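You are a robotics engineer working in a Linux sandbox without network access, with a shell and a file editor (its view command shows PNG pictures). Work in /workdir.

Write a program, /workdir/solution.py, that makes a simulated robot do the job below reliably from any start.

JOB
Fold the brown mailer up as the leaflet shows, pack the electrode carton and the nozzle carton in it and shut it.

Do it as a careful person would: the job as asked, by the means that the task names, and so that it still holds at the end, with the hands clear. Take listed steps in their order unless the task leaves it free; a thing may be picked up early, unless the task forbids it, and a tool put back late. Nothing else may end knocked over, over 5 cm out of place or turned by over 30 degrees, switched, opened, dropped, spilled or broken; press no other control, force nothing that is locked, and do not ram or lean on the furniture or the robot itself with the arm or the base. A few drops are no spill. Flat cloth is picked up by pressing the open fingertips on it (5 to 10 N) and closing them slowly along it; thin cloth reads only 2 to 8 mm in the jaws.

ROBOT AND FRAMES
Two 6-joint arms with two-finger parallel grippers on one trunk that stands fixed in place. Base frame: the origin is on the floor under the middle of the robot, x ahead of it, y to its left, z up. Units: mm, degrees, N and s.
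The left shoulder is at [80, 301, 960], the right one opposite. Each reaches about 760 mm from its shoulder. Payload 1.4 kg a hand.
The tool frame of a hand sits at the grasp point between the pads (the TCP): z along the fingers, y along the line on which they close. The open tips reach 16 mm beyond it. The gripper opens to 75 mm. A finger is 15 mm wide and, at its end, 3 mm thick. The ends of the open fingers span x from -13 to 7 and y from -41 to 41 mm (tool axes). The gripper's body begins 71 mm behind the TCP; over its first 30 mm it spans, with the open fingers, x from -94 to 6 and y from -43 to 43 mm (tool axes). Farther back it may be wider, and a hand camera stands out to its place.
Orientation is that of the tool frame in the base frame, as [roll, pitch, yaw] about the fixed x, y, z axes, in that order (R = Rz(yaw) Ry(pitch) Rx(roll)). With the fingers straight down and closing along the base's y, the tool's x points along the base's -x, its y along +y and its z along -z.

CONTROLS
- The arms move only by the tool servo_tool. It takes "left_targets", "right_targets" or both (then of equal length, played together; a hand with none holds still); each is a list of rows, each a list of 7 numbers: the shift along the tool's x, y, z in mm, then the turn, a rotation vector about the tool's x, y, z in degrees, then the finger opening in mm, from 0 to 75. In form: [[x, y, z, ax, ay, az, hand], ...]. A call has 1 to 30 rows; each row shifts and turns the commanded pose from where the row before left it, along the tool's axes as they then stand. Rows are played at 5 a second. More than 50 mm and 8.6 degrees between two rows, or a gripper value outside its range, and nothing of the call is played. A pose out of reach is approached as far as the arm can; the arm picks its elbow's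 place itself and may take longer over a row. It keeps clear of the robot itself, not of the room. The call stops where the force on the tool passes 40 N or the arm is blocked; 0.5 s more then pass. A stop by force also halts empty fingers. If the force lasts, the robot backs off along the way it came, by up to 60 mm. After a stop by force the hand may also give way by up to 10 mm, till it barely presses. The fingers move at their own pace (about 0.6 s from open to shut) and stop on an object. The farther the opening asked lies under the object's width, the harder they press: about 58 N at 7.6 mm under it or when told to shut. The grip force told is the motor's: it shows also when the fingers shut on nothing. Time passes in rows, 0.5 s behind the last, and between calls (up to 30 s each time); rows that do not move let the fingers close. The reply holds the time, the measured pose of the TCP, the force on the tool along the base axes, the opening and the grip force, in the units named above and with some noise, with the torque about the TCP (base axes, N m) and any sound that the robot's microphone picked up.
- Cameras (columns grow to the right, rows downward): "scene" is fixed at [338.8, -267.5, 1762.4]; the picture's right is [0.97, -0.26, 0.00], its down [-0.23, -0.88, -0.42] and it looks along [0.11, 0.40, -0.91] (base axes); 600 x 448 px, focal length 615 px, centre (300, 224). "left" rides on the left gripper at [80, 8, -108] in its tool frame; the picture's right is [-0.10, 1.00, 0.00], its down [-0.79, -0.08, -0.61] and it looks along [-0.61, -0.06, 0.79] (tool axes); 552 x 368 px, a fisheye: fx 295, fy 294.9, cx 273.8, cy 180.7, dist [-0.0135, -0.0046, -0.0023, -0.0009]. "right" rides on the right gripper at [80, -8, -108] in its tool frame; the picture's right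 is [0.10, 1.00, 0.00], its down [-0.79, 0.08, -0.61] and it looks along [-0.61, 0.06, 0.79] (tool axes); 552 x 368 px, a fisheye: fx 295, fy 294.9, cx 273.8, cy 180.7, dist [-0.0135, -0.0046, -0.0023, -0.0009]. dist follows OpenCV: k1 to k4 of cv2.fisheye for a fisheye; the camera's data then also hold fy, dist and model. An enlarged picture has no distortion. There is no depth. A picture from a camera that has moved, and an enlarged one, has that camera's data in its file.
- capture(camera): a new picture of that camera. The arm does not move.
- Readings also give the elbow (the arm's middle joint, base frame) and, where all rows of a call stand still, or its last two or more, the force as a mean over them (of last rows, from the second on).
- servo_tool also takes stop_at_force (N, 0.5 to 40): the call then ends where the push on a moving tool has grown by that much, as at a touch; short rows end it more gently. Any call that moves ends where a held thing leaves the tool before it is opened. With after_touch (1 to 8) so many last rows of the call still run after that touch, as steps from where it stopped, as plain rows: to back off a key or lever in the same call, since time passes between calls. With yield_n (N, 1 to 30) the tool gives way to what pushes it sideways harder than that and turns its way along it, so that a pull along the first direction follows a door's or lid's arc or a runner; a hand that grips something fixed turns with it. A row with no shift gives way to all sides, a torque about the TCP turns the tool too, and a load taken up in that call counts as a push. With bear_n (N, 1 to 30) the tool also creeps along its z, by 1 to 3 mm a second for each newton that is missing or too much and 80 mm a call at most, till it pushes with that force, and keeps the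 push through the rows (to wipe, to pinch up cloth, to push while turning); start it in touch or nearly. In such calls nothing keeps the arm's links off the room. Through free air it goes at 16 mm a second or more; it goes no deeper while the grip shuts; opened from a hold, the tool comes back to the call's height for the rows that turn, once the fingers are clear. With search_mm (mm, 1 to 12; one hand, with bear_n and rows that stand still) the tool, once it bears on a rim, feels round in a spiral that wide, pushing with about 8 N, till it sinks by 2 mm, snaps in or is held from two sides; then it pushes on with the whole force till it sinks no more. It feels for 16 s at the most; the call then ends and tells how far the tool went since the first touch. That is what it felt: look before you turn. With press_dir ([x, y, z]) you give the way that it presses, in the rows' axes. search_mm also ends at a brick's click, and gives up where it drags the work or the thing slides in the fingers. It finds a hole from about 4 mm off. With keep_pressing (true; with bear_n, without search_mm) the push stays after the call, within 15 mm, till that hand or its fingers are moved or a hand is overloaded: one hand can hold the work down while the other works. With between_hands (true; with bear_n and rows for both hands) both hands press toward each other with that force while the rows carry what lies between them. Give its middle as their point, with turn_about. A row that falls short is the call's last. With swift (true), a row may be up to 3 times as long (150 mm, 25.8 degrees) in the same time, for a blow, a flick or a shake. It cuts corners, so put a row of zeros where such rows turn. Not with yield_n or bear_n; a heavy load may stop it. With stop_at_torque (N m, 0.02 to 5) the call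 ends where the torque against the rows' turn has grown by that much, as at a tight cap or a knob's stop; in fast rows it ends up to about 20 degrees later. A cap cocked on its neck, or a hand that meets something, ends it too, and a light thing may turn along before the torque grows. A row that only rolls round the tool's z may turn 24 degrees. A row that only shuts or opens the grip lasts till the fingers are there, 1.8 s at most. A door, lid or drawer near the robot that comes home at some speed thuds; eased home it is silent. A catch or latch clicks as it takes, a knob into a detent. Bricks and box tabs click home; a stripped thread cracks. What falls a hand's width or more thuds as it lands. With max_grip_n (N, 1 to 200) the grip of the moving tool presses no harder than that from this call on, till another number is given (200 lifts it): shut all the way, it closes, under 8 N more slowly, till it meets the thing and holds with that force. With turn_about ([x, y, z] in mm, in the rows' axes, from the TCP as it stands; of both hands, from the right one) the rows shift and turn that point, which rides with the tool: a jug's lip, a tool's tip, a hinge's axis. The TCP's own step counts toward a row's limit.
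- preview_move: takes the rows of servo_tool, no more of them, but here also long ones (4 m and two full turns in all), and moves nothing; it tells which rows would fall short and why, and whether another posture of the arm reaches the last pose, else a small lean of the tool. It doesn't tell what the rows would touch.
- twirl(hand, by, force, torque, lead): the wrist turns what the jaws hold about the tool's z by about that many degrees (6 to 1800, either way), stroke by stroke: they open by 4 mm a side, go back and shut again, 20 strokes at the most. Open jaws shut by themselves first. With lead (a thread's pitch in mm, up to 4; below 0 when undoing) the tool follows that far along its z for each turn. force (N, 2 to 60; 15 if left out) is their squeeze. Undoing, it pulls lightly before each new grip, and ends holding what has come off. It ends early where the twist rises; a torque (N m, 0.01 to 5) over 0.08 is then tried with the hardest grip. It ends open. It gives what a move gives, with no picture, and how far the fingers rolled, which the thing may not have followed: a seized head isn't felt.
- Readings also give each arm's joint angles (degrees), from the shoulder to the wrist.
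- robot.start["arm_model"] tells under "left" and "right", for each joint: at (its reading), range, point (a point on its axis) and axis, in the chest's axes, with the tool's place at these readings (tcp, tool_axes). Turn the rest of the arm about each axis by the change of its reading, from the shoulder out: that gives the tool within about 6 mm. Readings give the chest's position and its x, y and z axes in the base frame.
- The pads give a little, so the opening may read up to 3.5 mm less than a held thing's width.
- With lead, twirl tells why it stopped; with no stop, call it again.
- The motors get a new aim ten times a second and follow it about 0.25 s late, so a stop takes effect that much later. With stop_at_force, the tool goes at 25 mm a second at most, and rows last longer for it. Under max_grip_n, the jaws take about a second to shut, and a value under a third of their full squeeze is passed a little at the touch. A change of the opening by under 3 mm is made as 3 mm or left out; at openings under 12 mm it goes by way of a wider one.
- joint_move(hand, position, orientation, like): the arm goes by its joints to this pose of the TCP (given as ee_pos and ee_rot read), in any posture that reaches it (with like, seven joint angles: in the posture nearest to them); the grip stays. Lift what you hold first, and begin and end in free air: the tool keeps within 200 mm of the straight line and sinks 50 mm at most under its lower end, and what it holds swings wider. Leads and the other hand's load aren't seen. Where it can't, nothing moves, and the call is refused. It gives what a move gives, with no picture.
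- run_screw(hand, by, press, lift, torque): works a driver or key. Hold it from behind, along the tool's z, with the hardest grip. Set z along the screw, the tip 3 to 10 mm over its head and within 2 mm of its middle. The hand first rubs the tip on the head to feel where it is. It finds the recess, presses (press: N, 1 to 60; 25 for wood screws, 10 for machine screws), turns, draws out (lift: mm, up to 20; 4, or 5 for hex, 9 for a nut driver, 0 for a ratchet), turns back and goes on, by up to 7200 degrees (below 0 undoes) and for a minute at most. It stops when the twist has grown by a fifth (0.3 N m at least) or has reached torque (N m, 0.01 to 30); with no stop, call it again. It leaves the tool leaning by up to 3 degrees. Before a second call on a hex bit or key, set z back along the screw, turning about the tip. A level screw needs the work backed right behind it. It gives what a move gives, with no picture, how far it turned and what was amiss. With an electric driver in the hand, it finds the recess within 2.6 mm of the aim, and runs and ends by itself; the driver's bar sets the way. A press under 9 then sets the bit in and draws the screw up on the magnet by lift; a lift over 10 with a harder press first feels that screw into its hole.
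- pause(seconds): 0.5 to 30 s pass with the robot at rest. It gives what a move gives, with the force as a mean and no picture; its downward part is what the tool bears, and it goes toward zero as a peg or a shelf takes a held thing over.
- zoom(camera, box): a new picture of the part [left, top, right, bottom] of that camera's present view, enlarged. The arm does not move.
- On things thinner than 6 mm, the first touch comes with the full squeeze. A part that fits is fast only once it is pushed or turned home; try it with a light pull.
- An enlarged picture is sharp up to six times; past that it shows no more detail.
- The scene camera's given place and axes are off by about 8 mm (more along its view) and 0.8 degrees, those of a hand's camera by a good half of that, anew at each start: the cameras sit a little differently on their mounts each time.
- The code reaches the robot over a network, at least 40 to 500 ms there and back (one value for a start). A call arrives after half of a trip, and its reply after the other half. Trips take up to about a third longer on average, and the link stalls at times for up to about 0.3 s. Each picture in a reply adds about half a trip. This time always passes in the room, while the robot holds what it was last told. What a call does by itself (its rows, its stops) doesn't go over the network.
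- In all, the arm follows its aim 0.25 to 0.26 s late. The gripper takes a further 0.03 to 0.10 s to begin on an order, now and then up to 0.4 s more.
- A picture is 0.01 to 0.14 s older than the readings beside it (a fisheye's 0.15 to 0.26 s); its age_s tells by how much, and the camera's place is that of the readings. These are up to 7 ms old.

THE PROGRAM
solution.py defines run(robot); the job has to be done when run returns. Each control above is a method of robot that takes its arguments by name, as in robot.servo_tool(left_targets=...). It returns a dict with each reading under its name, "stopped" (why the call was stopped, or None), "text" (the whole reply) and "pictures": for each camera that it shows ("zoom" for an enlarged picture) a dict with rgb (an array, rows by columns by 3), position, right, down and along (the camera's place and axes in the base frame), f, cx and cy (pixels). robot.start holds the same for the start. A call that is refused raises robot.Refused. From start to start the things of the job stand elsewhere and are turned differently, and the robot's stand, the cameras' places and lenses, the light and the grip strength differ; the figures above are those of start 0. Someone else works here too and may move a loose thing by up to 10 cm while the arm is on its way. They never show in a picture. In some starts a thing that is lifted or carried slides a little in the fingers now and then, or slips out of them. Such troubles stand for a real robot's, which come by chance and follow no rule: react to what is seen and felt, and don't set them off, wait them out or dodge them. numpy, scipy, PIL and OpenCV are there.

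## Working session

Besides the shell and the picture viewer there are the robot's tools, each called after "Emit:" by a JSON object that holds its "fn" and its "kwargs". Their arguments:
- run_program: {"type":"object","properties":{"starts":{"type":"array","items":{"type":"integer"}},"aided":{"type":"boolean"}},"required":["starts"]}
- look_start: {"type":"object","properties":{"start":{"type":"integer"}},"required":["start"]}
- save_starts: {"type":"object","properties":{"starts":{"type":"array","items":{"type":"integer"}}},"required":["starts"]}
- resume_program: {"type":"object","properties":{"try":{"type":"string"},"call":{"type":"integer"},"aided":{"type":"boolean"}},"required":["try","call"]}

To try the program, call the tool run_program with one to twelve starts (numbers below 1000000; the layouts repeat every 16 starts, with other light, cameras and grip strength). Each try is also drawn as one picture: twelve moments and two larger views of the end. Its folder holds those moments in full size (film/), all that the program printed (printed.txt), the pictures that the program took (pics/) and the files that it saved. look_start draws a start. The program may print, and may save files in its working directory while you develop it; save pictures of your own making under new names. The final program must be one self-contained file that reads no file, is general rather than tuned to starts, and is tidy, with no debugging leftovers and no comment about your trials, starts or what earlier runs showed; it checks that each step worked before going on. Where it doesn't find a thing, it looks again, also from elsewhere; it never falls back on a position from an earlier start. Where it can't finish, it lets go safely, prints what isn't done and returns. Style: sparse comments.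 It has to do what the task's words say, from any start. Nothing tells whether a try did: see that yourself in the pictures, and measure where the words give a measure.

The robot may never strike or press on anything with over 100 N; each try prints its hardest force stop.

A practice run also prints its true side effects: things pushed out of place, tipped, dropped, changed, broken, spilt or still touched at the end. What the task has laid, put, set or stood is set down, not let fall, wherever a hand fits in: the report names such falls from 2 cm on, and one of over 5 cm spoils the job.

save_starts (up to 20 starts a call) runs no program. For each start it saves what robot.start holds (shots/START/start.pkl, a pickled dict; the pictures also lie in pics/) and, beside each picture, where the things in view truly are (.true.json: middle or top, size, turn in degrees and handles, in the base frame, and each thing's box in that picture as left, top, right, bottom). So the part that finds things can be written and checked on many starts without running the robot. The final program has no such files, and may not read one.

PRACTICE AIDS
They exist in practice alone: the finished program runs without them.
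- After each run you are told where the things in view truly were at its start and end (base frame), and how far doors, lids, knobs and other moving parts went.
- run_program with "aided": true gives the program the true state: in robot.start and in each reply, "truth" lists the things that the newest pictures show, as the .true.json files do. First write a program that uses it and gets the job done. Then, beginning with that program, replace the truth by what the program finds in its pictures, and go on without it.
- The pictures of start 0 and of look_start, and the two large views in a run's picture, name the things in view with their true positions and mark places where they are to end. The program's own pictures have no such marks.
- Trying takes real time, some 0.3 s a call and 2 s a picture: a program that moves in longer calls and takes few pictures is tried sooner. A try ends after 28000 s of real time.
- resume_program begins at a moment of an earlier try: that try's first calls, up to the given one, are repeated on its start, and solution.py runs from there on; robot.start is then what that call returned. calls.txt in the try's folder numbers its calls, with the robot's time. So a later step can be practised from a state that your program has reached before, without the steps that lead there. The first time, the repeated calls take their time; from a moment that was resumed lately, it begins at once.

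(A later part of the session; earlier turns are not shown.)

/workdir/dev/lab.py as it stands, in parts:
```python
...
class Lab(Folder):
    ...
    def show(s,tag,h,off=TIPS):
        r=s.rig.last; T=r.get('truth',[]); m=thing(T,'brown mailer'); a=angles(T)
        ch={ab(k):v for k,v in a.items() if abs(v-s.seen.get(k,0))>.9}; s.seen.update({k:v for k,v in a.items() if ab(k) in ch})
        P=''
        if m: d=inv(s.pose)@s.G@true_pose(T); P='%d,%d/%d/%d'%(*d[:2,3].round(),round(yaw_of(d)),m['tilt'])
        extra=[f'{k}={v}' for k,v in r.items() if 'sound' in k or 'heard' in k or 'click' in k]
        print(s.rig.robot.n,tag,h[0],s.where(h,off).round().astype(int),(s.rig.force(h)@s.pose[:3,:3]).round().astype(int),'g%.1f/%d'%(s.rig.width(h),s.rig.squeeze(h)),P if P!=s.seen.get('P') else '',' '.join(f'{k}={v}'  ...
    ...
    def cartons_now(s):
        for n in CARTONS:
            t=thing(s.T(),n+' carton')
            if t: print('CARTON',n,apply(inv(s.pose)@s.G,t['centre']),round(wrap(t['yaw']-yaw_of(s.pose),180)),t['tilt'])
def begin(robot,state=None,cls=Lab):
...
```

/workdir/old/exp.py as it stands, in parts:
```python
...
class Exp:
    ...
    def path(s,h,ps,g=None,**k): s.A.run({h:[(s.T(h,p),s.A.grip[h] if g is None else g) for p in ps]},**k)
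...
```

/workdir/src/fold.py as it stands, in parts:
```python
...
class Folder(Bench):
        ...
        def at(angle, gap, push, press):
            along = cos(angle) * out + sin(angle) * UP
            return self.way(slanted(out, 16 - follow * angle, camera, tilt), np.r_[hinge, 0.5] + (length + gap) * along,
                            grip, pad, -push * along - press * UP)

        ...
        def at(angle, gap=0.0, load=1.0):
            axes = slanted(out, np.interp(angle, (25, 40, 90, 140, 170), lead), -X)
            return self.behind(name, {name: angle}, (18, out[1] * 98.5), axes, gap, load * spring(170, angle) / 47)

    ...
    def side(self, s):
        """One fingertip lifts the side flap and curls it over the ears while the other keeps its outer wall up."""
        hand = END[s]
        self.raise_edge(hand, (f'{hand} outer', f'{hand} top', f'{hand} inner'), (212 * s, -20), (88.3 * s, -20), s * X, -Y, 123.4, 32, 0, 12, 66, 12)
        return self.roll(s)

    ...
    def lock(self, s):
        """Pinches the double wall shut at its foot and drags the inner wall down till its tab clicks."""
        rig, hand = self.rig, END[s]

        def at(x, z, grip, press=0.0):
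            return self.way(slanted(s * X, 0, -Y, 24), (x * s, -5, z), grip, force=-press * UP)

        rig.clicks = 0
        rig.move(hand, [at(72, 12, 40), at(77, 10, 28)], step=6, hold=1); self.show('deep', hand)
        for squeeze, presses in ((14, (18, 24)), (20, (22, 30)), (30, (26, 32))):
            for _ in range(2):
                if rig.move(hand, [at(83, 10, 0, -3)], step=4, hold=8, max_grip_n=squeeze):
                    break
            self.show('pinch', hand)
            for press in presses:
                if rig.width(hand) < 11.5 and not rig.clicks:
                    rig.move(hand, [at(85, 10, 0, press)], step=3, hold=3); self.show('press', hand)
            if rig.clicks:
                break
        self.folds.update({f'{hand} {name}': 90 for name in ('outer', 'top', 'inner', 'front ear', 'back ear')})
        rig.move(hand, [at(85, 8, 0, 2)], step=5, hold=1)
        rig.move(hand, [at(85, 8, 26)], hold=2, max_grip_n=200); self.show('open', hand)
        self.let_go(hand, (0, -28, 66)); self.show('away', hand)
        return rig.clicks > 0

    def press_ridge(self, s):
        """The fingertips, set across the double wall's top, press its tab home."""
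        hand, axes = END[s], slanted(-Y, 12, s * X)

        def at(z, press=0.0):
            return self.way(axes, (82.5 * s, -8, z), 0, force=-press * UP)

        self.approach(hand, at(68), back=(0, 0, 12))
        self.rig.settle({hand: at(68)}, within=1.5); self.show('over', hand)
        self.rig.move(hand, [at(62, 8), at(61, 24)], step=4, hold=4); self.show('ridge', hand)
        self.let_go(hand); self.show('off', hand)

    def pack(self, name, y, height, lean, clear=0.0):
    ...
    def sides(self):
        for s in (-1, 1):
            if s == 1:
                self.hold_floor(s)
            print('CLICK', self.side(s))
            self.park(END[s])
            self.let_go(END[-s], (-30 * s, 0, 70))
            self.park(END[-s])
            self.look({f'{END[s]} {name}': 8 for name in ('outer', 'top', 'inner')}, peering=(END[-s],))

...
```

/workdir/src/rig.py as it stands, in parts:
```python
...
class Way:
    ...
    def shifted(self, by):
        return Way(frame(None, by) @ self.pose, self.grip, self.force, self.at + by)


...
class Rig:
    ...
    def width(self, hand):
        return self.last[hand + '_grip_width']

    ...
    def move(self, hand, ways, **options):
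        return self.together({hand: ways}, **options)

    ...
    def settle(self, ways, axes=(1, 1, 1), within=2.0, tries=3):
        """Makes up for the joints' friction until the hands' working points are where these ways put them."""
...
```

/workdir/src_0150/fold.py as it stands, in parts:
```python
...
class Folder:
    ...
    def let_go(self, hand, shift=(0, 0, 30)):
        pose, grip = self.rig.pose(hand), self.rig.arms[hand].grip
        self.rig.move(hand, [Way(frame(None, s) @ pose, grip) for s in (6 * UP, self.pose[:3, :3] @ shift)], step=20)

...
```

```bash
cd /workdir; python3 - <<'E'
s=open('src/fold.py').read()
old=s[s.index("        rig.clicks = 0\n        rig.move(hand, [at(72"):s.index("        self.folds.update({f'{hand} {name}': 90 for name in ('outer'")]
new='''        def pinch(squeeze):
            any(rig.move(hand, [at(83, 10, 0, -3)], step=4, hold=8, max_grip_n=squeeze) for _ in range(2)); self.show('pinch', hand)
            return rig.width(hand) < 11.5

        def drag_down():
            for press in (18, 24):
                if not rig.clicks:
                    rig.move(hand, [at(85, 10, 0, press)], step=3, hold=3); self.show('press', hand)

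        rig.clicks = 0
        rig.move(hand, [at(72, 12, 40), at(77, 10, 28)], step=6, hold=1); self.show('deep', hand)
        if pinch(14):
            drag_down()
        if not rig.clicks and (pinch(22) or pinch(34)):
            drag_down()
            if not rig.clicks:
                rig.move(hand, [at(84, 10, 0), at(84, 10, 16)], hold=2, max_grip_n=200); self.show('reopen', hand)
                if pinch(12):
                    drag_down()
'''
s=s.replace(old,new)
s=s.replace("""        self.rig.settle({hand: at(68)}, within=1.5); self.show('over', hand)
        self.rig.move(hand, [at(62, 8), at(61, 24)], step=4, hold=4); self.show('ridge', hand)
        self.let_go(hand); self.show('off', hand)
""","""        self.rig.clicks = 0
        self.rig.move(hand, [at(68)], hold=1)
        extra = self.rig.settle({hand: at(68)}, within=1.5)[hand]; self.show('over', hand)
        for press in (8, 14):
            if not self.rig.clicks:
                self.rig.move(hand, [at(61, press).shifted(extra)], step=4, hold=4); self.show('ridge', hand)
        self.let_go(hand); self.show('off', hand)
        return self.rig.clicks > 0
""")
s=s.replace("print('CLICK', self.side(s))","print('CLICK', self.side(s) or self.press_ridge(s))")
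open('src/fold.py','w').write(s)
s=open('dev/lab.py').read()
s+='''
def attempt(robot,steps,state=None,trust=False):
    out=sys.stdout; sys.stdout=open('log.txt','w',buffering=1); J=begin(robot,state); J.trust=trust; done=[]
    try:
        for step in steps.split(',') if isinstance(steps,str) else [steps]:
            print('==',step,J.rig.robot.n)
            getattr(J,step)() if isinstance(step,str) else step(J)
            done.append(f'{step if isinstance(step,str) else "step"}:{J.rig.robot.n}/{J.rig.last["t"]:.0f}s')
            if step=='fill': J.cartons_now()
    except Exception: print(traceback.format_exc()); done.append(traceback.format_exc().strip().split('\\n')[-1])
    sys.stdout=out; print(*done)
'''
open('dev/lab.py','w').write(s)
E
cat > solution.py <<'E'
import sys; sys.path.insert(0,'/workdir/dev')
from lab import *
def run(robot):
    attempt(robot,'prepare,walls,ears,sides,fill,shut')
E
python3 dev/dry2.py prepare,walls,ears,sides 1
```

```text
== start 1 edge 261 foot 696.0
prepare 133 DRAG [([435.0, -82.0], -62), ([355.0, -30.0], -31)] [[-108.0, 75.0], [108.0, -75.0]] DRAG [([355.0, -30.0], -31), ([391.0, -40.0], 0)] [[-55.0, 135.0], [55.0, -85.0]]
walls 265
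ears 347
sides 509 lock {'other': 7} approach {'other': -2} press_ridge {'other': -8} press_ridge {'other': -13} press_ridge {'other': -13} let_go {'other': -9} park {'other': 10} lock {'other': 7} approach {'other': -2} press_ridge {'other': -8} press_ridge {'other': -13} press_ridge {'other': -13} let_go {'other': -9}
cpu 20
```

Emit:
{"fn": "run_program", "kwargs": {"starts": [28,30,31,33,37,40], "aided": true}}

```text
start 28: the program ran to its end; ended at 379 s after 183 calls; force stops 0; side effects: sp box is still touched; picture: runs/067_start28/film.png
truly, at the start (base frame, mm): brown mailer middle [420.0, 16.0, 741.0], turned -111.0 degrees; electrode carton middle [537.0, 250.0, 748.0], turned -20.0 degrees; brown mailer inside top [424.0, 15.0, 743.0], turned -111.0 degrees; nozzle carton middle [530.0, -272.0, 748.0], turned 27.0 degrees; brown mailer left front ear middle [384.0, 145.0, 741.0], turned to -0.0 degrees (shut 90.0, open 0.0); brown mailer right inner wall middle [355.0, -155.0, 741.0], turned to -0.0 degrees (shut 90.0, open 0.0); brown mailer left inner wall middle [485.0, 187.0, 741.0], turned to -0.0 degrees (shut 90.0, open 0.0); brown mailer left wall top middle [474.0, 157.0, 741.0], turned to -0.0 degrees (shut 90.0, open 0.0); brown mailer right wall top middle [366.0, -125.0, 741.0], turned to -0.0 degrees (shut 90.0, open 0.0); brown mailer left outer wall middle [462.0, 126.0, 741.0], turned to -0.0 degrees (shut 90.0, open 0.0)
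truly, at the end (base frame, mm): brown mailer middle [412.0, -46.0, 741.0], turned -4.0 degrees; electrode carton middle [427.0, 385.0, 748.0], turned 0.0 degrees; brown mailer inside top [413.0, -42.0, 743.0], turned -4.0 degrees; nozzle carton middle [420.0, -391.0, 748.0], turned -1.0 degrees; brown mailer back wall middle [416.0, 9.0, 771.0], turned to 83.5 degrees (shut 90.0, open 0.0); brown mailer front wall middle [407.0, -127.0, 742.0], turned to 0.2 degrees (shut 90.0, open 0.0); brown mailer right front ear middle [515.0, -132.0, 742.0], turned to 0.0 degrees (shut 90.0, open 0.0); brown mailer lid middle [417.0, 19.0, 850.0], turned to -1.6 degrees (shut 90.0, open 0.0); brown mailer right back ear middle [519.0, 16.0, 768.0], turned to -37.9 degrees (shut 90.0, open 0.0); brown mailer right outer wall middle [530.0, -54.0, 742.0], turned to 0.1 degrees (shut 90.0, open 0.0); brown mailer left back ear middle [314.0, 29.0, 768.0], turned to -37.9 degrees (shut 90.0, open 0.0); brown mailer left outer wall middle [295.0, -38.0, 742.0], turned to 0.1 degrees (shut 90.0, open 0.0); brown mailer right lid wing middle [515.0, 13.0, 850.0], turned to 0.6 degrees (shut 90.0, open 0.0); brown mailer left front ear middle [300.0, -119.0, 742.0], turned to 0.2 degrees (shut 90.0, open 0.0); brown mailer right wall top middle [563.0, -56.0, 742.0], turned to 0.4 degrees (shut 90.0, open 0.0); brown mailer left lid wing middle [318.0, 25.0, 850.0], turned to 1.0 degrees (shut 90.0, open 0.0)
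truly, parts that move: brown mailer left front ear turns from 90 (shut) to 0 (open) degrees: -0 at the start, -0 to 0.2 on the way, 0.2 at the end; brown mailer right inner wall turns from 90 (shut) to 0 (open) degrees: -0 at the start, -0 to -0 on the way, -0 at the end; brown mailer left inner wall turns from 90 (shut) to 0 (open) degrees: -0 at the start, -0 to -0 on the way, -0 at the end; brown mailer left wall top turns from 90 (shut) to 0 (open) degrees: -0 at the start, -0 to 1.2 on the way, 0.7 at the end; brown mailer right wall top turns from 90 (shut) to 0 (open) degrees: -0 at the start, -0 to 0.7 on the way, 0.4 at the end; brown mailer left outer wall turns from 90 (shut) to 0 (open) degrees: -0 at the start, -0.1 to 0.1 on the way, 0.1 at the end; brown mailer front wall turns from 90 (shut) to 0 (open) degrees: 0 at the start, 0 to 0.3 on the way, 0.2 at the end; brown mailer right front ear turns from 90 (shut) to 0 (open) degrees: -0 at the start, -0 to 0.1 on the way, 0 at the end
prepare:115/218s rig.Trouble: the front flap does not come up

start 30: the program ran to its end; ended at 802 s after 356 calls; force stops 0; side effects: none; picture: runs/067_start30/film.png
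truly, at the start (base frame, mm): brown mailer middle [374.0, 60.0, 741.0], turned -86.0 degrees; electrode carton middle [340.0, 415.0, 748.0], turned 61.0 degrees; brown mailer inside top [378.0, 61.0, 743.0], turned -86.0 degrees; nozzle carton middle [440.0, -198.0, 748.0], turned 62.0 degrees; brown mailer right front ear middle [303.0, -53.0, 741.0], turned to -0.0 degrees (shut 90.0, open 0.0); brown mailer front wall middle [293.0, 54.0, 741.0], turned to 0.0 degrees (shut 90.0, open 0.0); brown mailer right outer wall middle [383.0, -57.0, 741.0], turned to -0.0 degrees (shut 90.0, open 0.0); brown mailer right wall top middle [385.0, -90.0, 741.0], turned to -0.0 degrees (shut 90.0, open 0.0); brown mailer right inner wall middle [388.0, -122.0, 741.0], turned to -0.0 degrees (shut 90.0, open 0.0); brown mailer right back ear middle [461.0, -41.0, 741.0], turned to 0.0 degrees (shut 90.0, open 0.0); brown mailer left front ear middle [286.0, 161.0, 741.0], turned to -0.0 degrees (shut 90.0, open 0.0); brown mailer back wall middle [455.0, 67.0, 741.0], turned to -0.0 degrees (shut 90.0, open 0.0); brown mailer left outer wall middle [365.0, 178.0, 741.0], turned to -0.0 degrees (shut 90.0, open 0.0); brown mailer left wall top middle [362.0, 211.0, 741.0], turned to -0.0 degrees (shut 90.0, open 0.0); brown mailer right lid wing middle [542.0, -25.0, 741.0], turned to 0.0 degrees (shut 90.0, open 0.0); brown mailer left back ear middle [445.0, 174.0, 741.0], turned to 0.0 degrees (shut 90.0, open 0.0)
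truly, at the end (base frame, mm): brown mailer middle [421.0, -7.0, 741.0], turned -93.0 degrees; electrode carton middle [396.0, -3.0, 751.0], turned -94.0 degrees; brown mailer inside top [425.0, -7.0, 743.0], turned -93.0 degrees; nozzle carton middle [448.0, -3.0, 751.0], turned 86.0 degrees
truly, parts that move: brown mailer right front ear turns from 90 (shut) to 0 (open) degrees: -0 at the start, -72.6 to 148.5 on the way, 89.4 at the end; brown mailer front wall turns from 90 (shut) to 0 (open) degrees: 0 at the start, 0 to 159.3 on the way, 89.9 at the end; brown mailer right outer wall turns from 90 (shut) to 0 (open) degrees: -0 at the start, -0 to 90.3 on the way, 89.6 at the end; brown mailer right wall top turns from 90 (shut) to 0 (open) degrees: -0 at the start, -0 to 99 on the way, 82.4 at the end; brown mailer right inner wall turns from 90 (shut) to 0 (open) degrees: -0 at the start, -0 to 110.2 on the way, 96.8 at the end; brown mailer right back ear turns from 90 (shut) to 0 (open) degrees: 0 at the start, -76.8 to 147.2 on the way, 89.4 at the end; brown mailer left front ear turns from 90 (shut) to 0 (open) degrees: -0 at the start, -72.6 to 152.5 on the way, 89.5 at the end; brown mailer back wall turns from 90 (shut) to 0 (open) degrees: -0 at the start, -0.1 to 160.6 on the way, 89.7 at the end
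prepare:104/196s walls:180/376s ears:218/464s sides:274/603s fill:307/680s rig.Trouble: the left hand cannot reach [499.  26. 802.]

start 31: the program ran to its end; ended at 440 s after 187 calls; force stops 0; side effects: sp box is still touched; picture: runs/067_start31/film.png
truly, at the start (base frame, mm): brown mailer middle [372.0, -27.0, 741.0], turned -117.0 degrees; electrode carton middle [434.0, 260.0, 748.0], turned 56.0 degrees; brown mailer inside top [375.0, -29.0, 743.0], turned -117.0 degrees; nozzle carton middle [359.0, -342.0, 748.0], turned -171.0 degrees; brown mailer left front ear middle [350.0, 104.0, 741.0], turned to -0.0 degrees (shut 90.0, open 0.0); brown mailer front wall middle [300.0, 9.0, 741.0], turned to 0.0 degrees (shut 90.0, open 0.0); brown mailer left outer wall middle [425.0, 78.0, 741.0], turned to -0.0 degrees (shut 90.0, open 0.0); brown mailer left wall top middle [440.0, 107.0, 741.0], turned to -0.0 degrees (shut 90.0, open 0.0); brown mailer left inner wall middle [455.0, 136.0, 741.0], turned to -0.0 degrees (shut 90.0, open 0.0); brown mailer left back ear middle [491.0, 32.0, 741.0], turned to 0.0 degrees (shut 90.0, open 0.0); brown mailer right front ear middle [252.0, -87.0, 741.0], turned to -0.0 degrees (shut 90.0, open 0.0); brown mailer back wall middle [444.0, -64.0, 741.0], turned to -0.0 degrees (shut 90.0, open 0.0); brown mailer right outer wall middle [318.0, -133.0, 741.0], turned to -0.0 degrees (shut 90.0, open 0.0); brown mailer right wall top middle [303.0, -162.0, 741.0], turned to -0.0 degrees (shut 90.0, open 0.0); brown mailer left lid wing middle [560.0, -13.0, 741.0], turned to 0.0 degrees (shut 90.0, open 0.0); brown mailer right back ear middle [394.0, -159.0, 741.0], turned to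 0.0 degrees (shut 90.0, open 0.0)
truly, at the end (base frame, mm): brown mailer middle [387.0, -47.0, 741.0], turned -5.0 degrees; electrode carton middle [414.0, 382.0, 748.0], turned 0.0 degrees; brown mailer inside top [388.0, -43.0, 743.0], turned -5.0 degrees; nozzle carton middle [408.0, -389.0, 748.0], turned 179.0 degrees; brown mailer back wall middle [392.0, 8.0, 771.0], turned to 83.7 degrees (shut 90.0, open 0.0); brown mailer front wall middle [381.0, -128.0, 741.0], turned to 0.0 degrees (shut 90.0, open 0.0); brown mailer right front ear middle [488.0, -135.0, 742.0], turned to 0.0 degrees (shut 90.0, open 0.0); brown mailer right back ear middle [495.0, 14.0, 768.0], turned to -40.7 degrees (shut 90.0, open 0.0); brown mailer lid middle [393.0, 18.0, 850.0], turned to -1.6 degrees (shut 90.0, open 0.0); brown mailer right outer wall middle [505.0, -57.0, 742.0], turned to 0.1 degrees (shut 90.0, open 0.0); brown mailer left back ear middle [291.0, 30.0, 768.0], turned to -40.7 degrees (shut 90.0, open 0.0); brown mailer right lid wing middle [491.0, 10.0, 850.0], turned to 0.2 degrees (shut 90.0, open 0.0); brown mailer left outer wall middle [270.0, -38.0, 742.0], turned to 0.0 degrees (shut 90.0, open 0.0); brown mailer left front ear middle [274.0, -118.0, 742.0], turned to 0.2 degrees (shut 90.0, open 0.0); brown mailer right wall top middle [538.0, -59.0, 742.0], turned to 0.2 degrees (shut 90.0, open 0.0); brown mailer left lid wing middle [294.0, 26.0, 850.0], turned to 0.2 degrees (shut 90.0, open 0.0)
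truly, parts that move: brown mailer left front ear turns from 90 (shut) to 0 (open) degrees: -0 at the start, -0 to 0.3 on the way, 0.2 at the end; brown mailer front wall turns from 90 (shut) to 0 (open) degrees: 0 at the start, 0 to 0.4 on the way, 0 at the end; brown mailer left outer wall turns from 90 (shut) to 0 (open) degrees: -0 at the start, -0.1 to 0.1 on the way, 0 at the end; brown mailer left wall top turns from 90 (shut) to 0 (open) degrees: -0 at the start, -0 to 1.2 on the way, 0.6 at the end; brown mailer left inner wall turns from 90 (shut) to 0 (open) degrees: -0 at the start, -0 to -0 on the way, -0 at the end; brown mailer left back ear turns from 90 (shut) to 0 (open) degrees: 0 at the start, -73.4 to 0.2 on the way, -40.7 at the end; brown mailer right front ear turns from 90 (shut) to 0 (open) degrees: -0 at the start, -0 to 0.1 on the way, 0 at the end; brown mailer back wall turns from 90 (shut) to 0 (open) degrees: -0 at the start, -0.1 to 159.6 on the way, 83.7 at the end
prepare:112/241s rig.Trouble: the front flap does not come up

start 33: the program ran to its end; ended at 367 s after 184 calls; force stops 0; side effects: sp box is still touched; picture: runs/067_start33/film.png
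truly, at the start (base frame, mm): brown mailer middle [435.0, -82.0, 741.0], turned -62.0 degrees; electrode carton middle [583.0, 248.0, 748.0], turned 35.0 degrees; brown mailer inside top [439.0, -80.0, 743.0], turned -62.0 degrees; nozzle carton middle [577.0, -315.0, 748.0], turned -31.0 degrees; brown mailer left inner wall middle [350.0, 80.0, 741.0], turned to -0.0 degrees (shut 90.0, open 0.0); brown mailer left wall top middle [365.0, 51.0, 741.0], turned to -0.0 degrees (shut 90.0, open 0.0); brown mailer left outer wall middle [380.0, 22.0, 741.0], turned to -0.0 degrees (shut 90.0, open 0.0); brown mailer left front ear middle [315.0, -24.0, 741.0], turned to -0.0 degrees (shut 90.0, open 0.0); brown mailer left back ear middle [456.0, 50.0, 741.0], turned to 0.0 degrees (shut 90.0, open 0.0); brown mailer left lid wing middle [532.0, 80.0, 741.0], turned to 0.0 degrees (shut 90.0, open 0.0); brown mailer front wall middle [364.0, -120.0, 741.0], turned to 0.0 degrees (shut 90.0, open 0.0); brown mailer back wall middle [507.0, -45.0, 741.0], turned to -0.0 degrees (shut 90.0, open 0.0); brown mailer lid middle [577.0, -8.0, 741.0], turned to -0.0 degrees (shut 90.0, open 0.0); brown mailer right front ear middle [415.0, -214.0, 741.0], turned to -0.0 degrees (shut 90.0, open 0.0); brown mailer tuck flap middle [644.0, 28.0, 741.0], turned to -0.0 degrees (shut 90.0, open 0.0); brown mailer right outer wall middle [490.0, -187.0, 741.0], turned to -0.0 degrees (shut 90.0, open 0.0)
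truly, at the end (base frame, mm): brown mailer middle [384.0, -42.0, 741.0], turned -3.0 degrees; electrode carton middle [399.0, 382.0, 748.0], turned -1.0 degrees; brown mailer inside top [384.0, -38.0, 743.0], turned -3.0 degrees; nozzle carton middle [391.0, -387.0, 748.0], turned -1.0 degrees; brown mailer back wall middle [387.0, 12.0, 771.0], turned to 85.3 degrees (shut 90.0, open 0.0); brown mailer front wall middle [380.0, -123.0, 741.0], turned to 0.0 degrees (shut 90.0, open 0.0); brown mailer right front ear middle [488.0, -127.0, 742.0], turned to 0.1 degrees (shut 90.0, open 0.0); brown mailer lid middle [387.0, 20.0, 850.0], turned to -1.5 degrees (shut 90.0, open 0.0); brown mailer right back ear middle [490.0, 21.0, 768.0], turned to -39.8 degrees (shut 90.0, open 0.0); brown mailer right outer wall middle [502.0, -48.0, 742.0], turned to 0.1 degrees (shut 90.0, open 0.0); brown mailer left back ear middle [285.0, 31.0, 768.0], turned to -39.8 degrees (shut 90.0, open 0.0); brown mailer left outer wall middle [266.0, -36.0, 742.0], turned to 0.6 degrees (shut 90.0, open 0.0); brown mailer right lid wing middle [486.0, 15.0, 850.0], turned to 0.2 degrees (shut 90.0, open 0.0); brown mailer left front ear middle [273.0, -116.0, 742.0], turned to 0.3 degrees (shut 90.0, open 0.0); brown mailer right wall top middle [535.0, -49.0, 742.0], turned to -0.0 degrees (shut 90.0, open 0.0); brown mailer left lid wing middle [289.0, 24.0, 850.0], turned to 0.2 degrees (shut 90.0, open 0.0)
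truly, parts that move: brown mailer left inner wall turns from 90 (shut) to 0 (open) degrees: -0 at the start, -0 to -0 on the way, -0 at the end; brown mailer left wall top turns from 90 (shut) to 0 (open) degrees: -0 at the start, -0 to -0 on the way, -0 at the end; brown mailer left outer wall turns from 90 (shut) to 0 (open) degrees: -0 at the start, -0 to 0.7 on the way, 0.6 at the end; brown mailer left front ear turns from 90 (shut) to 0 (open) degrees: -0 at the start, -0 to 0.3 on the way, 0.3 at the end; brown mailer left back ear turns from 90 (shut) to 0 (open) degrees: 0 at the start, -72.4 to 0.2 on the way, -39.8 at the end; brown mailer left lid wing turns from 90 (shut) to 0 (open) degrees: 0 at the start, 0 to 0.3 on the way, 0.2 at the end; brown mailer front wall turns from 90 (shut) to 0 (open) degrees: 0 at the start, 0 to 0.5 on the way, 0 at the end; brown mailer back wall turns from 90 (shut) to 0 (open) degrees: -0 at the start, -0 to 159.2 on the way, 85.3 at the end
prepare:102/186s rig.Trouble: the front flap does not come up

start 37: the program ran to its end; ended at 478 s after 212 calls; force stops 0; side effects: sp box is still touched; picture: runs/067_start37/film.png
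truly, at the start (base frame, mm): brown mailer middle [306.0, 29.0, 741.0], turned -108.0 degrees; electrode carton middle [262.0, 405.0, 748.0], turned -146.0 degrees; brown mailer inside top [309.0, 28.0, 743.0], turned -108.0 degrees; nozzle carton middle [319.0, -223.0, 748.0], turned -38.0 degrees; brown mailer left inner wall middle [361.0, 203.0, 741.0], turned to -0.0 degrees (shut 90.0, open 0.0); brown mailer left wall top middle [351.0, 173.0, 741.0], turned to -0.0 degrees (shut 90.0, open 0.0); brown mailer left outer wall middle [341.0, 141.0, 741.0], turned to -0.0 degrees (shut 90.0, open 0.0); brown mailer left front ear middle [262.0, 155.0, 741.0], turned to -0.0 degrees (shut 90.0, open 0.0); brown mailer right back ear middle [349.0, -97.0, 741.0], turned to 0.0 degrees (shut 90.0, open 0.0); brown mailer right outer wall middle [270.0, -84.0, 741.0], turned to -0.0 degrees (shut 90.0, open 0.0); brown mailer left back ear middle [414.0, 107.0, 741.0], turned to 0.0 degrees (shut 90.0, open 0.0); brown mailer right wall top middle [260.0, -115.0, 741.0], turned to -0.0 degrees (shut 90.0, open 0.0); brown mailer right inner wall middle [251.0, -145.0, 741.0], turned to -0.0 degrees (shut 90.0, open 0.0); brown mailer right lid wing middle [429.0, -113.0, 741.0], turned to 0.0 degrees (shut 90.0, open 0.0); brown mailer back wall middle [383.0, 4.0, 741.0], turned to -0.0 degrees (shut 90.0, open 0.0); brown mailer right front ear middle [197.0, -50.0, 741.0], turned to -0.0 degrees (shut 90.0, open 0.0)
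truly, at the end (base frame, mm): brown mailer middle [325.0, -52.0, 741.0], turned -5.0 degrees; electrode carton middle [416.0, 377.0, 748.0], turned -180.0 degrees; brown mailer inside top [326.0, -48.0, 743.0], turned -5.0 degrees; nozzle carton middle [402.0, -393.0, 748.0], turned -1.0 degrees; brown mailer back wall middle [330.0, 2.0, 771.0], turned to 84.2 degrees (shut 90.0, open 0.0); brown mailer front wall middle [318.0, -132.0, 742.0], turned to 0.0 degrees (shut 90.0, open 0.0); brown mailer right front ear middle [425.0, -141.0, 742.0], turned to 0.0 degrees (shut 90.0, open 0.0); brown mailer lid middle [331.0, 11.0, 850.0], turned to -1.6 degrees (shut 90.0, open 0.0); brown mailer right back ear middle [433.0, 8.0, 768.0], turned to -42.1 degrees (shut 90.0, open 0.0); brown mailer right outer wall middle [443.0, -63.0, 742.0], turned to 0.1 degrees (shut 90.0, open 0.0); brown mailer left back ear middle [231.0, 26.0, 768.0], turned to -42.1 degrees (shut 90.0, open 0.0); brown mailer right lid wing middle [429.0, 2.0, 850.0], turned to 0.2 degrees (shut 90.0, open 0.0); brown mailer left outer wall middle [208.0, -41.0, 742.0], turned to 0.0 degrees (shut 90.0, open 0.0); brown mailer right wall top middle [476.0, -66.0, 742.0], turned to 0.6 degrees (shut 90.0, open 0.0); brown mailer left front ear middle [211.0, -121.0, 742.0], turned to 0.3 degrees (shut 90.0, open 0.0); brown mailer left lid wing middle [233.0, 20.0, 850.0], turned to 0.1 degrees (shut 90.0, open 0.0)
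truly, parts that move: brown mailer left inner wall turns from 90 (shut) to 0 (open) degrees: -0 at the start, -0 to -0 on the way, -0 at the end; brown mailer left wall top turns from 90 (shut) to 0 (open) degrees: -0 at the start, -0 to 0.8 on the way, 0.6 at the end; brown mailer left outer wall turns from 90 (shut) to 0 (open) degrees: -0 at the start, -0.1 to -0 on the way, 0 at the end; brown mailer left front ear turns from 90 (shut) to 0 (open) degrees: -0 at the start, -0 to 0.4 on the way, 0.3 at the end; brown mailer right back ear turns from 90 (shut) to 0 (open) degrees: 0 at the start, -75.6 to 0.2 on the way, -42.1 at the end; brown mailer right outer wall turns from 90 (shut) to 0 (open) degrees: -0 at the start, -0.1 to 0.1 on the way, 0.1 at the end; brown mailer left back ear turns from 90 (shut) to 0 (open) degrees: 0 at the start, -75.6 to 0.2 on the way, -42.1 at the end; brown mailer right wall top turns from 90 (shut) to 0 (open) degrees: -0 at the start, -0 to 1 on the way, 0.6 at the end
prepare:122/251s rig.Trouble: the front flap does not come up

start 40: the program ran to its end; ended at 119 s after 55 calls; force stops 0; side effects: none; picture: runs/067_start40/film.png
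truly, at the start (base frame, mm): brown mailer middle [318.0, 148.0, 741.0], turned 63.0 degrees; electrode carton middle [507.0, 399.0, 748.0], turned 170.0 degrees; brown mailer inside top [315.0, 150.0, 743.0], turned 63.0 degrees; nozzle carton middle [441.0, -290.0, 748.0], turned 6.0 degrees; brown mailer right lid wing middle [219.0, 308.0, 741.0], turned to 0.0 degrees (shut 90.0, open 0.0); brown mailer right back ear middle [296.0, 279.0, 741.0], turned to 0.0 degrees (shut 90.0, open 0.0); brown mailer right inner wall middle [401.0, 311.0, 741.0], turned to -0.0 degrees (shut 90.0, open 0.0); brown mailer right wall top middle [386.0, 282.0, 741.0], turned to -0.0 degrees (shut 90.0, open 0.0); brown mailer lid middle [175.0, 220.0, 741.0], turned to -0.0 degrees (shut 90.0, open 0.0); brown mailer right outer wall middle [372.0, 253.0, 741.0], turned to -0.0 degrees (shut 90.0, open 0.0); brown mailer back wall middle [246.0, 184.0, 741.0], turned to -0.0 degrees (shut 90.0, open 0.0)
truly, at the end (base frame, mm): brown mailer middle [318.0, 148.0, 741.0], turned 63.0 degrees; electrode carton middle [507.0, 399.0, 748.0], turned 170.0 degrees; brown mailer inside top [315.0, 150.0, 743.0], turned 63.0 degrees; nozzle carton middle [441.0, -290.0, 748.0], turned 6.0 degrees; brown mailer left lid wing middle [131.0, 132.0, 741.0], turned to 0.0 degrees (shut 90.0, open 0.0); brown mailer tuck flap middle [108.0, 254.0, 741.0], turned to -0.0 degrees (shut 90.0, open 0.0); brown mailer left back ear middle [199.0, 88.0, 741.0], turned to 0.0 degrees (shut 90.0, open 0.0); brown mailer lid middle [175.0, 220.0, 741.0], turned to -0.0 degrees (shut 90.0, open 0.0); brown mailer right lid wing middle [219.0, 308.0, 741.0], turned to 0.0 degrees (shut 90.0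, open 0.0); brown mailer right back ear middle [296.0, 279.0, 741.0], turned to 0.0 degrees (shut 90.0, open 0.0); brown mailer back wall middle [246.0, 184.0, 741.0], turned to -0.0 degrees (shut 90.0, open 0.0); brown mailer left inner wall middle [236.0, -16.0, 741.0], turned to -0.0 degrees (shut 90.0, open 0.0); brown mailer left wall top middle [251.0, 13.0, 741.0], turned to -0.0 degrees (shut 90.0, open 0.0); brown mailer left outer wall middle [265.0, 42.0, 741.0], turned to -0.0 degrees (shut 90.0, open 0.0); brown mailer right inner wall middle [401.0, 311.0, 741.0], turned to -0.0 degrees (shut 90.0, open 0.0); brown mailer right wall top middle [386.0, 282.0, 741.0], turned to -0.0 degrees (shut 90.0, open 0.0)
truly, parts that move: brown mailer right lid wing turns from 90 (shut) to 0 (open) degrees: 0 at the start, 0 to 0 on the way, 0 at the end; brown mailer right back ear turns from 90 (shut) to 0 (open) degrees: 0 at the start, 0 to 0 on the way, 0 at the end; brown mailer right inner wall turns from 90 (shut) to 0 (open) degrees: -0 at the start, -0 to -0 on the way, -0 at the end; brown mailer right wall top turns from 90 (shut) to 0 (open) degrees: -0 at the start, -0 to -0 on the way, -0 at the end; brown mailer lid turns from 90 (shut) to 0 (open) degrees: -0 at the start, -0 to -0 on the way, -0 at the end; brown mailer right outer wall turns from 90 (shut) to 0 (open) degrees: -0 at the start, -0 to -0 on the way, -0 at the end; brown mailer back wall turns from 90 (shut) to 0 (open) degrees: -0 at the start, -0 to -0 on the way, -0 at the end; brown mailer right front ear turns from 90 (shut) to 0 (open) degrees: -0 at the start, -0 to -0 on the way, -0 at the end
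rig.Trouble: the right hand was stopped on its way
```

```bash
cd /workdir; sed -n '/== walls/,$p' runs/067_start30/log.txt | cut -c1-190 | grep -v '^  '
```

```text
== walls 104
106 hold r [ 16 -27   1] [ 2 -4 16] g0.0/40 0,0/0/0 
107 hold r [ 15 -27   0] [ 0 -6 23] g0.0/40  
109 down l [ 19 269   0] [ 2  2 10] g30.2/0  
110 edge l [ 18 260   2] [-1 11  3] g31.4/5  
111 up l [ 24 205 116] [-3  2  0] g30.4/0  lid=4.3
112 off l [ 19 265  61] [ 2 -1  0] g30.4/0  
114 LOOK raise_edge sup 0.94/346 err -0.6,0.9/-0.3 tuck=0 lid=4(-2) back=-0 t 219
edge at 10.1
116 in l [ 19 252   2] [ 2 12  3] g0.0/40 1,-1/0/0 lid=5.6
117 lift l [ 17 196 104] [ 3  5 -3] g0.0/40  tuck=2.4 lid=21.8 back=21.1
118 half l [ 19 139  51] [0 2 0] g0.0/40  lid=39.4 tuck=0.9 back=13.4
119 arc l [ 19  52 102] [ 2  2 -1] g0.0/40  lid=46.3 back=69.7
120 deep l [ 19 100  21] [-1  1  2] g0.0/40  back=31.0 lid=24.0
121 top l [15 10 17] [ 3 13 28] g0.0/40  back=157.7 lid=-23.3 Rbe=-63.5 Lbe=-63.5
121 top r [ 16 -28   0] [ 2 -4 18] g0.0/40  
123 off l [20 63 48] [-2  0  1] g0.0/40  back=95.7 lid=-1.7 Rbe=-42.9 Lbe=-42.9
128 LOOK back_wall sup 0.83/345 err -0.1,-0.2/-0.0 back=96 lid=-2(-2) Rbe=-43(+43) tuck=0 t 257
131 hold l [15 15  3] [-1  6 22] g0.0/40 0,0/0/0 back=85.4
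133 down r [  25 -121    0] [-1 -1  6] g29.9/0  
134 edge r [  26 -107    2] [ 1 -9  2] g30.6/3  
135 up r [ 33 -67  40] [ 0  0 -1] g30.0/0  
136 off r [  25 -121   22] [ 1  1 -1] g30.0/0  
138 LOOK raise_edge sup 0.95/221 err -0.0,0.3/-0.2 front=0 Lbe=-43(+43) t 285
edge at 1.8
140 down r [  24 -121    1] [1 1 6] g29.9/0  
141 edge r [  25 -107    2] [ 1 -9  3] g30.6/3  
142 up r [ 33 -67  41] [-1 -1  0] g30.0/0  front=1.9
143 off r [  25 -119   22] [ 2  1 -2] g30.0/0  
145 LOOK raise_edge sup 0.93/215 err -0.0,0.2/-0.2 front=2(+2) t 299
edge at 4.2
147 down r [  25 -121    0] [-2 -2  9] g29.9/0  
148 edge r [  26 -107    3] [ -2 -10   1] g30.7/3  
149 up r [ 33 -69  40] [ 0  0 -1] g30.0/0  front=5.7
150 off r [  26 -121   23] [ 0  0 -1] g30.0/0  
152 LOOK raise_edge sup 0.95/218 err -0.1,-0.1/-0.2 front=6(+2) t 313
edge at 8.4
154 down r [  25 -121    1] [2 0 4] g29.9/0  
155 edge r [  26 -106    2] [-3 -9  1] g30.6/3  
156 up r [ 26 -92  34] [ -1 -10   1] g30.7/3  front=39.8
157 off r [  25 -120   22] [ 1  1 -2] g30.0/0  front=17.6
159 LOOK raise_edge sup 0.95/216 err -0.3,-0.2/-0.1 front=18(+3) t 326
edge at 21.0
161 in r [ 17 -97   4] [ 1 -1 -2] g0.0/44  
162 top r [16 -8 21] [  1 -20  17] g0.0/45 0,3/0/0 front=153.1 Rfe=-48.2 Lfe=-48.2
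162 top l [15 17  3] [-1  5 24] g0.0/39  
164 off r [ 17 -64  49] [-1  1 -1] g0.0/45  front=93.7 Rfe=-40.1 Lfe=-40.1
169 LOOK front_wall sup 0.67/198 err -0.9,-0.6/-0.2 lid=-2(+16) front=94 back=85(-9) Rfe=-40(+40) Rbe=-43(+5) Lfe=-40(+40) t 352
carry [-25.  -49.   36.9] 40.927427583271594
172 pinch l [-24 -50  36] [0 0 0] g2.6/30 0,-3/0/0 front=99.5
173 carried l [22 64 38] [ 2 -2 -1] g2.6/30 72,45/-85/1 front=98.4
175 set l [-23 -49  36] [-2 -2  0] g29.6/0 -2,-1/0/0 front=93.7
180 LOOK walls sup 0.94/766 err 0.6,0.3/0.0 t 376
== ears 180
182 hold l [-43 -10  -1] [-4 -3 28] g0.0/41 -1,0/0/0 
183 hold l [-41  -8   3] [-4 -5 26] g0.0/41  
184 hold l [-40  -7   4] [-4 -4 20] g0.0/41  
187 top r [57 32 18] [ 1 -2  1] g0.0/45 0,0/0/0 Rbe=147.2 back=81.5
188 off r [107  20  15] [-1  2 -3] g0.0/45  Rbe=84.0
191 LOOK ears sup 0.94/385 err 0.7,0.6/-0.1 Rbe=84 front=94(-3) Rfe=-40 t 400
194 top r [ 58 -31  14] [ 1 -1  1] g0.0/45 -1,0/0/0 Rfe=148.5 front=84.6
195 off r [106 -20  12] [-1  2 -2] g0.0/45 0,0/0/0 Rfe=84.8
200 LOOK ears sup 0.91/572 err 0.4,0.5/-0.1 Rfe=85 Rbe=84 front=85 back=82 Lfe=-40 Lbe=-43 t 421
202 hold r [ 45 -13  -1] [ 3 -4 28] g0.0/45 -1,-1/0/0 
203 hold r [ 43 -11   3] [ 4 -4 26] g0.0/45  
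204 hold r [ 43 -11   4] [ 4 -3 21] g0.0/45  
207 top l [-56  33  15] [-1 -1  1] g0.0/41 -1,0/0/0 Lbe=154.6 back=82.4
208 off l [-105   21   13] [ 1 -2  0] g0.0/41  Lbe=88.5
211 LOOK ears sup 0.86/330 err 0.1,0.6/-0.0 Lbe=88 front=85 Lfe=-40 t 448
214 top l [-58 -29  13] [0 1 0] g0.0/41 0,3/-1/0 Lfe=152.5
215 off l [-106  -20   13] [ 1  1 -1] g0.0/41  Lfe=87.2
218 LOOK ears sup 0.88/352 err 0.2,-0.1/-0.2 Rfe=85 Lfe=87 Rbe=84 front=85 Lbe=88 back=82 t 464
== sides 218
220 down l [-217  -17    1] [-1  0 11] g65.9/0 0,0/0/0 
221 edge l [-208  -17    3] [-10  -2   4] g66.8/3  
222 up l [-172  -21   65] [ 0  1 -2] g66.1/0 0,1/0/0 Ltop=9.8
223 off l [-218  -19   33] [ 1  1 -1] g66.1/0  
225 LOOK raise_edge sup 0.90/452 err -0.0,-0.0/-0.3 Linner=0 Ltop=10(-8) Louter=-0(+4) t 480
edge at 21.2
227 in l [-194   -7    3] [-2  1 -1] g0.0/45 0,0/0/0 Linner=4.0 Ltop=14.1 Louter=1.7
229 rolled l [-69  -4  34] [-3 -1  4] g38.5/1  Linner=45.2 Ltop=89.3 Louter=90.4 Lfe=90.0 Lbe=90.6
230 deep l [-77  -1  13] [1 2 6] g26.3/4  Linner=71.6 Ltop=90.2 back=83.8
231 pinch l [-80   0  14] [0 0 4] g21.3/9  Linner=87.3 Ltop=79.3
232 pinch l [-84  -2  13] [-1  0  3] g8.6/35  Linner=110.5 Ltop=69.6
233 press l [-88  -4   8] [-2 -4 27] g8.6/35  
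234 press l [-90  -7   4] [-2 -3 28] g8.6/35  Linner=109.3 Ltop=70.8
235 reopen l [-84  -2  11] [-2 -2  1] g15.6/0  Ltop=69.4 Lbe=89.5
236 pinch l [-85  -2  12] [0 2 0] g9.1/9  Linner=111.3
237 press l [-86  -5   4] [ 1  1 15] g9.2/10 0,1/0/0 Linner=99.1 Ltop=81.3 front=88.0 back=88.0 heard=click
239 open l [-86  -3   8] [-1 -1  0] g26.2/0  
240 away l [-84 -28  75] [ 1  2 -2] g26.2/0  
CLICK True
246 LOOK sides sup 0.87/733 err -0.0,-0.2/-0.3 Ltop=80(+8) t 534
248 hold l [-44 -12  -1] [-4 -3 29] g0.0/43 0,0/1/0 lid=-3.6
249 hold l [-43 -10   3] [-5 -5 26] g0.0/42 1,0/0/0 
250 hold l [-42  -9   4] [-4 -4 22] g0.0/43  
252 down r [218 -21   2] [ 1  2 11] g65.8/0  
253 edge r [208 -21   3] [10  1  3] g66.7/4  
254 up r [173 -22  66] [ 0  1 -1] g66.0/0  Rtop=10.2
255 off r [219 -21  34] [ 0  4 -1] g66.0/0  
257 LOOK raise_edge sup 0.93/414 err -0.2,0.6/-0.2 Linner=99(-8) Rinner=1(+3) Rtop=10(-6) Router=-0 t 559
edge at 19.6
259 in r [195  -8   3] [ 1  1 -2] g0.0/44 0,-1/0/0 Rinner=4.1 Rtop=14.2 Router=1.5
261 rolled r [69 -7 35] [0 1 4] g41.1/1 0,0/0/0 Rinner=29.2 Rtop=99.0 Router=90.3 Rfe=89.9 Rbe=89.9
262 deep r [76 -4 15] [0 0 2] g27.8/0  Rinner=76.6 Router=88.5 Rtop=83.8
263 pinch r [81 -3 15] [ 0  1 -1] g16.7/8  Rinner=97.1 Router=89.7 Rtop=73.9
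264 pinch r [85 -3 15] [ 1 -1  1] g8.9/18  Rinner=110.2 Rtop=69.9
265 press r [88 -4  9] [ 2 -3 25] g9.0/19  Rinner=98.3 Rtop=82.1 front=89.1 back=89.1 heard=click
267 open r [85 -4  9] [ 1 -1  0] g26.0/0  Rinner=96.8
268 away r [ 86 -33  77] [-1  2 -1] g26.0/0 1,0/0/0 
CLICK True
274 LOOK sides sup 0.86/659 err -1.2,0.1/-0.0 Rtop=82 t 603
== fill 274
277 SPOT electrode left True -0.3,2.9/-0
278 at l [-387  -18    9] [-1 -1  2] g64.0/0  
279 grip l [-387  -18    8] [0 0 1] g37.7/24  
280 over l [ 2  1 87] [-2 -1 -2] g37.7/24  
282 in l [ 0  1 32] [ 0  1 -1] g37.7/25  
283 put l [-1  0 14] [-2 -2  8] g37.7/24  
284 open l [ 0  2 12] [-1 -2  1] g42.7/0  Ltop=80.3
285 up l [-4 -3 40] [ 1  1 -1] g0.0/40  lid=-2.6
286 nudged l [ 0 31 16] [ 2  2 -1] g38.9/0 2,7/0/0 
291 LOOK fill sup 0.85/667 err -1.1,0.0/0.0 t 645
294 SPOT nozzle right True -2.0,-3.9/1
295 at r [392  -7   9] [1 0 1] g63.5/0 1,0/0/0 
296 grip r [392  -8   8] [0 0 0] g35.6/22  
297 over r [-1  6 90] [ 1 -2  0] g35.6/22  
299 in r [ 0 24 43] [ 0  1 -1] g35.6/22  
300 put r [-1 23 25] [-2  2 -1] g35.6/21  
301 open r [-1 23 24] [-1  2  0] g40.6/0  
302 up r [ 3 16 51] [-2  2 -1] g0.0/38  
307 LOOK fill sup 0.84/692 err -0.2,0.1/-0.2 Rinner=97(-6) t 680
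CARTON electrode [ -1.8 -25.   11. ] -1 0
CARTON nozzle [-5.4 26.9 11. ] -2 0
== shut 307
311 pinch l [-32  57 177] [0 0 1] g2.0/58 0,1/0/0 tuck=3.9
312 hold l [-32  33 173] [ 0 -1 14] g2.0/59  lid=8.7
314 60 r [ 98  15 114] [ 3  4 -1] g0.0/43  Rwing=61.0 tuck=0.4 lid=10.9
315 top r [ 50  22 121] [ 1 -2  0] g0.0/43  Rwing=156.4 lid=11.8
315 top l [-31  27 172] [-3  0 16] g2.0/59  
316 off r [ 99  14 116] [-1 -1  1] g0.0/43 1,1/0/0 Rwing=84.9 lid=10.9
319 open l [-31  45 178] [-1 -2  0] g34.0/0  lid=3.7
325 LOOK shut sup 0.80/676 err 0.1,-0.1/-0.3 Rwing=85(-4) tuck=1 lid=4 t 724
329 pinch r [ 31  45 179] [0 0 1] g2.1/59 0,0/0/0 
330 hold r [ 32  31 176] [ 0 -1 14] g2.0/59  tuck=2.9 lid=8.9
332 60 l [-98  20 114] [-3  4 -1] g0.0/45 -1,0/0/0 Lwing=55.7 tuck=0.5 lid=10.7
333 top l [-50  25 120] [-1 -3  1] g0.0/44 -1,1/0/1 Lwing=160.8 lid=11.7
333 top r [ 30  28 175] [ 5 -2 14] g2.0/58  
334 off l [-99  16 115] [ 1 -1  1] g0.0/45  Lwing=87.1
341 wall l [-41 -53  44] [-2  0  7] g2.5/58 -2,1/0/0 lid=-1.6
342 bend r [ 32  64 176] [0 1 5] g2.1/58  tuck=30.2 lid=-8.1
343 bend r [ 31  72 169] [ 2 -2  1] g2.1/59  tuck=60.9 lid=-16.2 back=88.0
344 bend r [ 32  79 161] [ 1 -2  4] g2.1/58  tuck=83.6 lid=-21.1
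345 bend r [ 32  84 153] [ 1 -2  4] g2.0/59  tuck=100.8 lid=-24.8
346 back r [ 30  47 172] [0 0 0] g2.0/59  tuck=60.4 lid=-4.4
351 open r [ 31  27 170] [0 0 1] g34.0/0 -1,1/0/0 tuck=51.0 lid=3.9 back=89.7
356 LOOK shut sup 0.72/683 err -0.9,-0.8/-0.2 Rtop=82(-4) tuck=51(-4) lid=4(+4) Lwing=87 Ltop=80(-5) t 798
Traceback (most recent call last):
rig.Trouble: the left hand cannot reach [499.  26. 802.]
```

```bash
cd /workdir; grep -v '^  ' runs/067_start40/log.txt | cut -c1-200; tail -3 runs/067_start40/calls.txt; for s in 28 31 33 37; do echo $s; grep -A3 -E "DRAG" runs/067_start$s/log.txt | grep slid | cut -d' ' -f2- | tr '\n' ';' | sed 's/g0.0\/[0-9]*//g'; echo; done; sed -n '/LOOK back_wall/,$p' runs/067_start33/log.txt | head -24 | cut -c1-150
```

```text
== prepare 1
15 SPOT electrode scene True 1.4,9.4/0
15 SPOT nozzle scene True -1.4,-3.9/0
INTERRUPTED None [('right hand out of reach, approached as far as the arm can', "row 7 (row 7: the arm would meet the robot's body; short by 22.0 mm and 1.0 degrees)")]
Traceback (most recent call last):
rig.Trouble: the right hand was stopped on its way

53 115.6 s servo_tool
54 115.7 s capture
55 118.5 s servo_tool
28
slid l [-118   26    0] [ 5  5 16]  5,3/-4/0 Ltop=1.2;slid l [-107   77    2] [ 2  7 16]  1,-3/-5/0 ;slid l [-57 136   2] [ 3  1 11]  -11,-8/-7/0 ;slid l [ 57 136   0] [ 4 -4 13]  -3,-3/-3/0 ;
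31
slid l [-125   19    2] [ 5  3 13]  0,-25/-12/0 Ltop=1.2;slid l [-108   77    3] [ 1  5 12]  -1,-8/-6/0 ;slid l [-56 134   3] [ 4  1 11]  -18,-12/-11/0 ;slid l [ 56 134   1] [ 5 -8 14]  -6,-4/-5/0 ;
33
slid l [-110   71    0] [ 9  0 17]  10,-7/-3/0 ;slid l [-58 135   2] [ 3  1 12]  -12,-9/-8/0 ;slid l [ 55 136   1] [ 2 -5 13]  -4,-3/-4/0 ;
37
slid l [-124   33    6] [-1 -3  3]  1,-2/-2/0 ;slid l [-54  80   4] [ 3  5 12]  -17,-9/-15/0 Rtop=1.0;slid l [-57  82   5] [0 2 6]  -6,-2/-6/0 ;slid l [-56 134   3] [ 6  1 14]  -14,-11/-8/0 ;slid l [ 54 137   2] [ 3 -7 12]  -6,-5/-4/0 ;
147 LOOK back_wall sup 0.75/315 err 0.4,-0.6/0.1 back=94 lid=-2 Rbe=-40(+40) tuck=1 t 288
150 hold l [ 9 14  2] [-1  2 22] g0.0/36 0,1/0/0 back=85.3
152 down r [  25 -118    0] [ 2 -1 10] g29.7/0  
153 edge r [  26 -106    2] [ -2 -11   0] g30.8/4  
154 up r [ 30 -64  36] [ 0  0 -1] g30.0/0 0,2/0/0 
155 off r [  25 -119   21] [ 2  1 -2] g30.0/0  
157 LOOK raise_edge sup 0.70/207 err -0.0,-0.9/0.0 front=0(+2) Lbe=-40(+40) t 313
edge at 2.5
159 down r [  25 -117    0] [ 0 -1  9] g29.7/0 0,1/0/0 
160 edge r [  26 -106    2] [ 3 -8  0] g30.8/3  
161 up r [ 30 -63  38] [-1 -1  0] g30.0/0 0,2/0/0 
162 off r [  25 -117   21] [ 2  1 -1] g30.0/0  
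164 LOOK raise_edge sup 0.75/226 err -0.2,-1.1/-0.1 front=0(+3) t 327
edge at 2.9
166 down r [  25 -117    0] [1 0 9] g29.7/0 0,1/0/0 
167 edge r [  26 -106    2] [ -2 -10   0] g30.8/4  
168 up r [ 29 -64  36] [ 1  0 -1] g30.0/0  
169 off r [  24 -119   21] [ 0  0 -1] g30.0/0  
171 LOOK raise_edge sup 0.75/232 err -0.2,-1.1/-0.1 front=0(+3) t 340
edge at 3.2
173 down r [  24 -117    0] [-1 -1  8] g29.7/0  
174 edge r [  23 -106    1] [ -2 -11   4] g30.8/4  
175 up r [ 29 -63  36] [ 0  0 -1] g30.0/0  
176 off r [  24 -117   20] [ 3  1 -1] g30.0/0  
```

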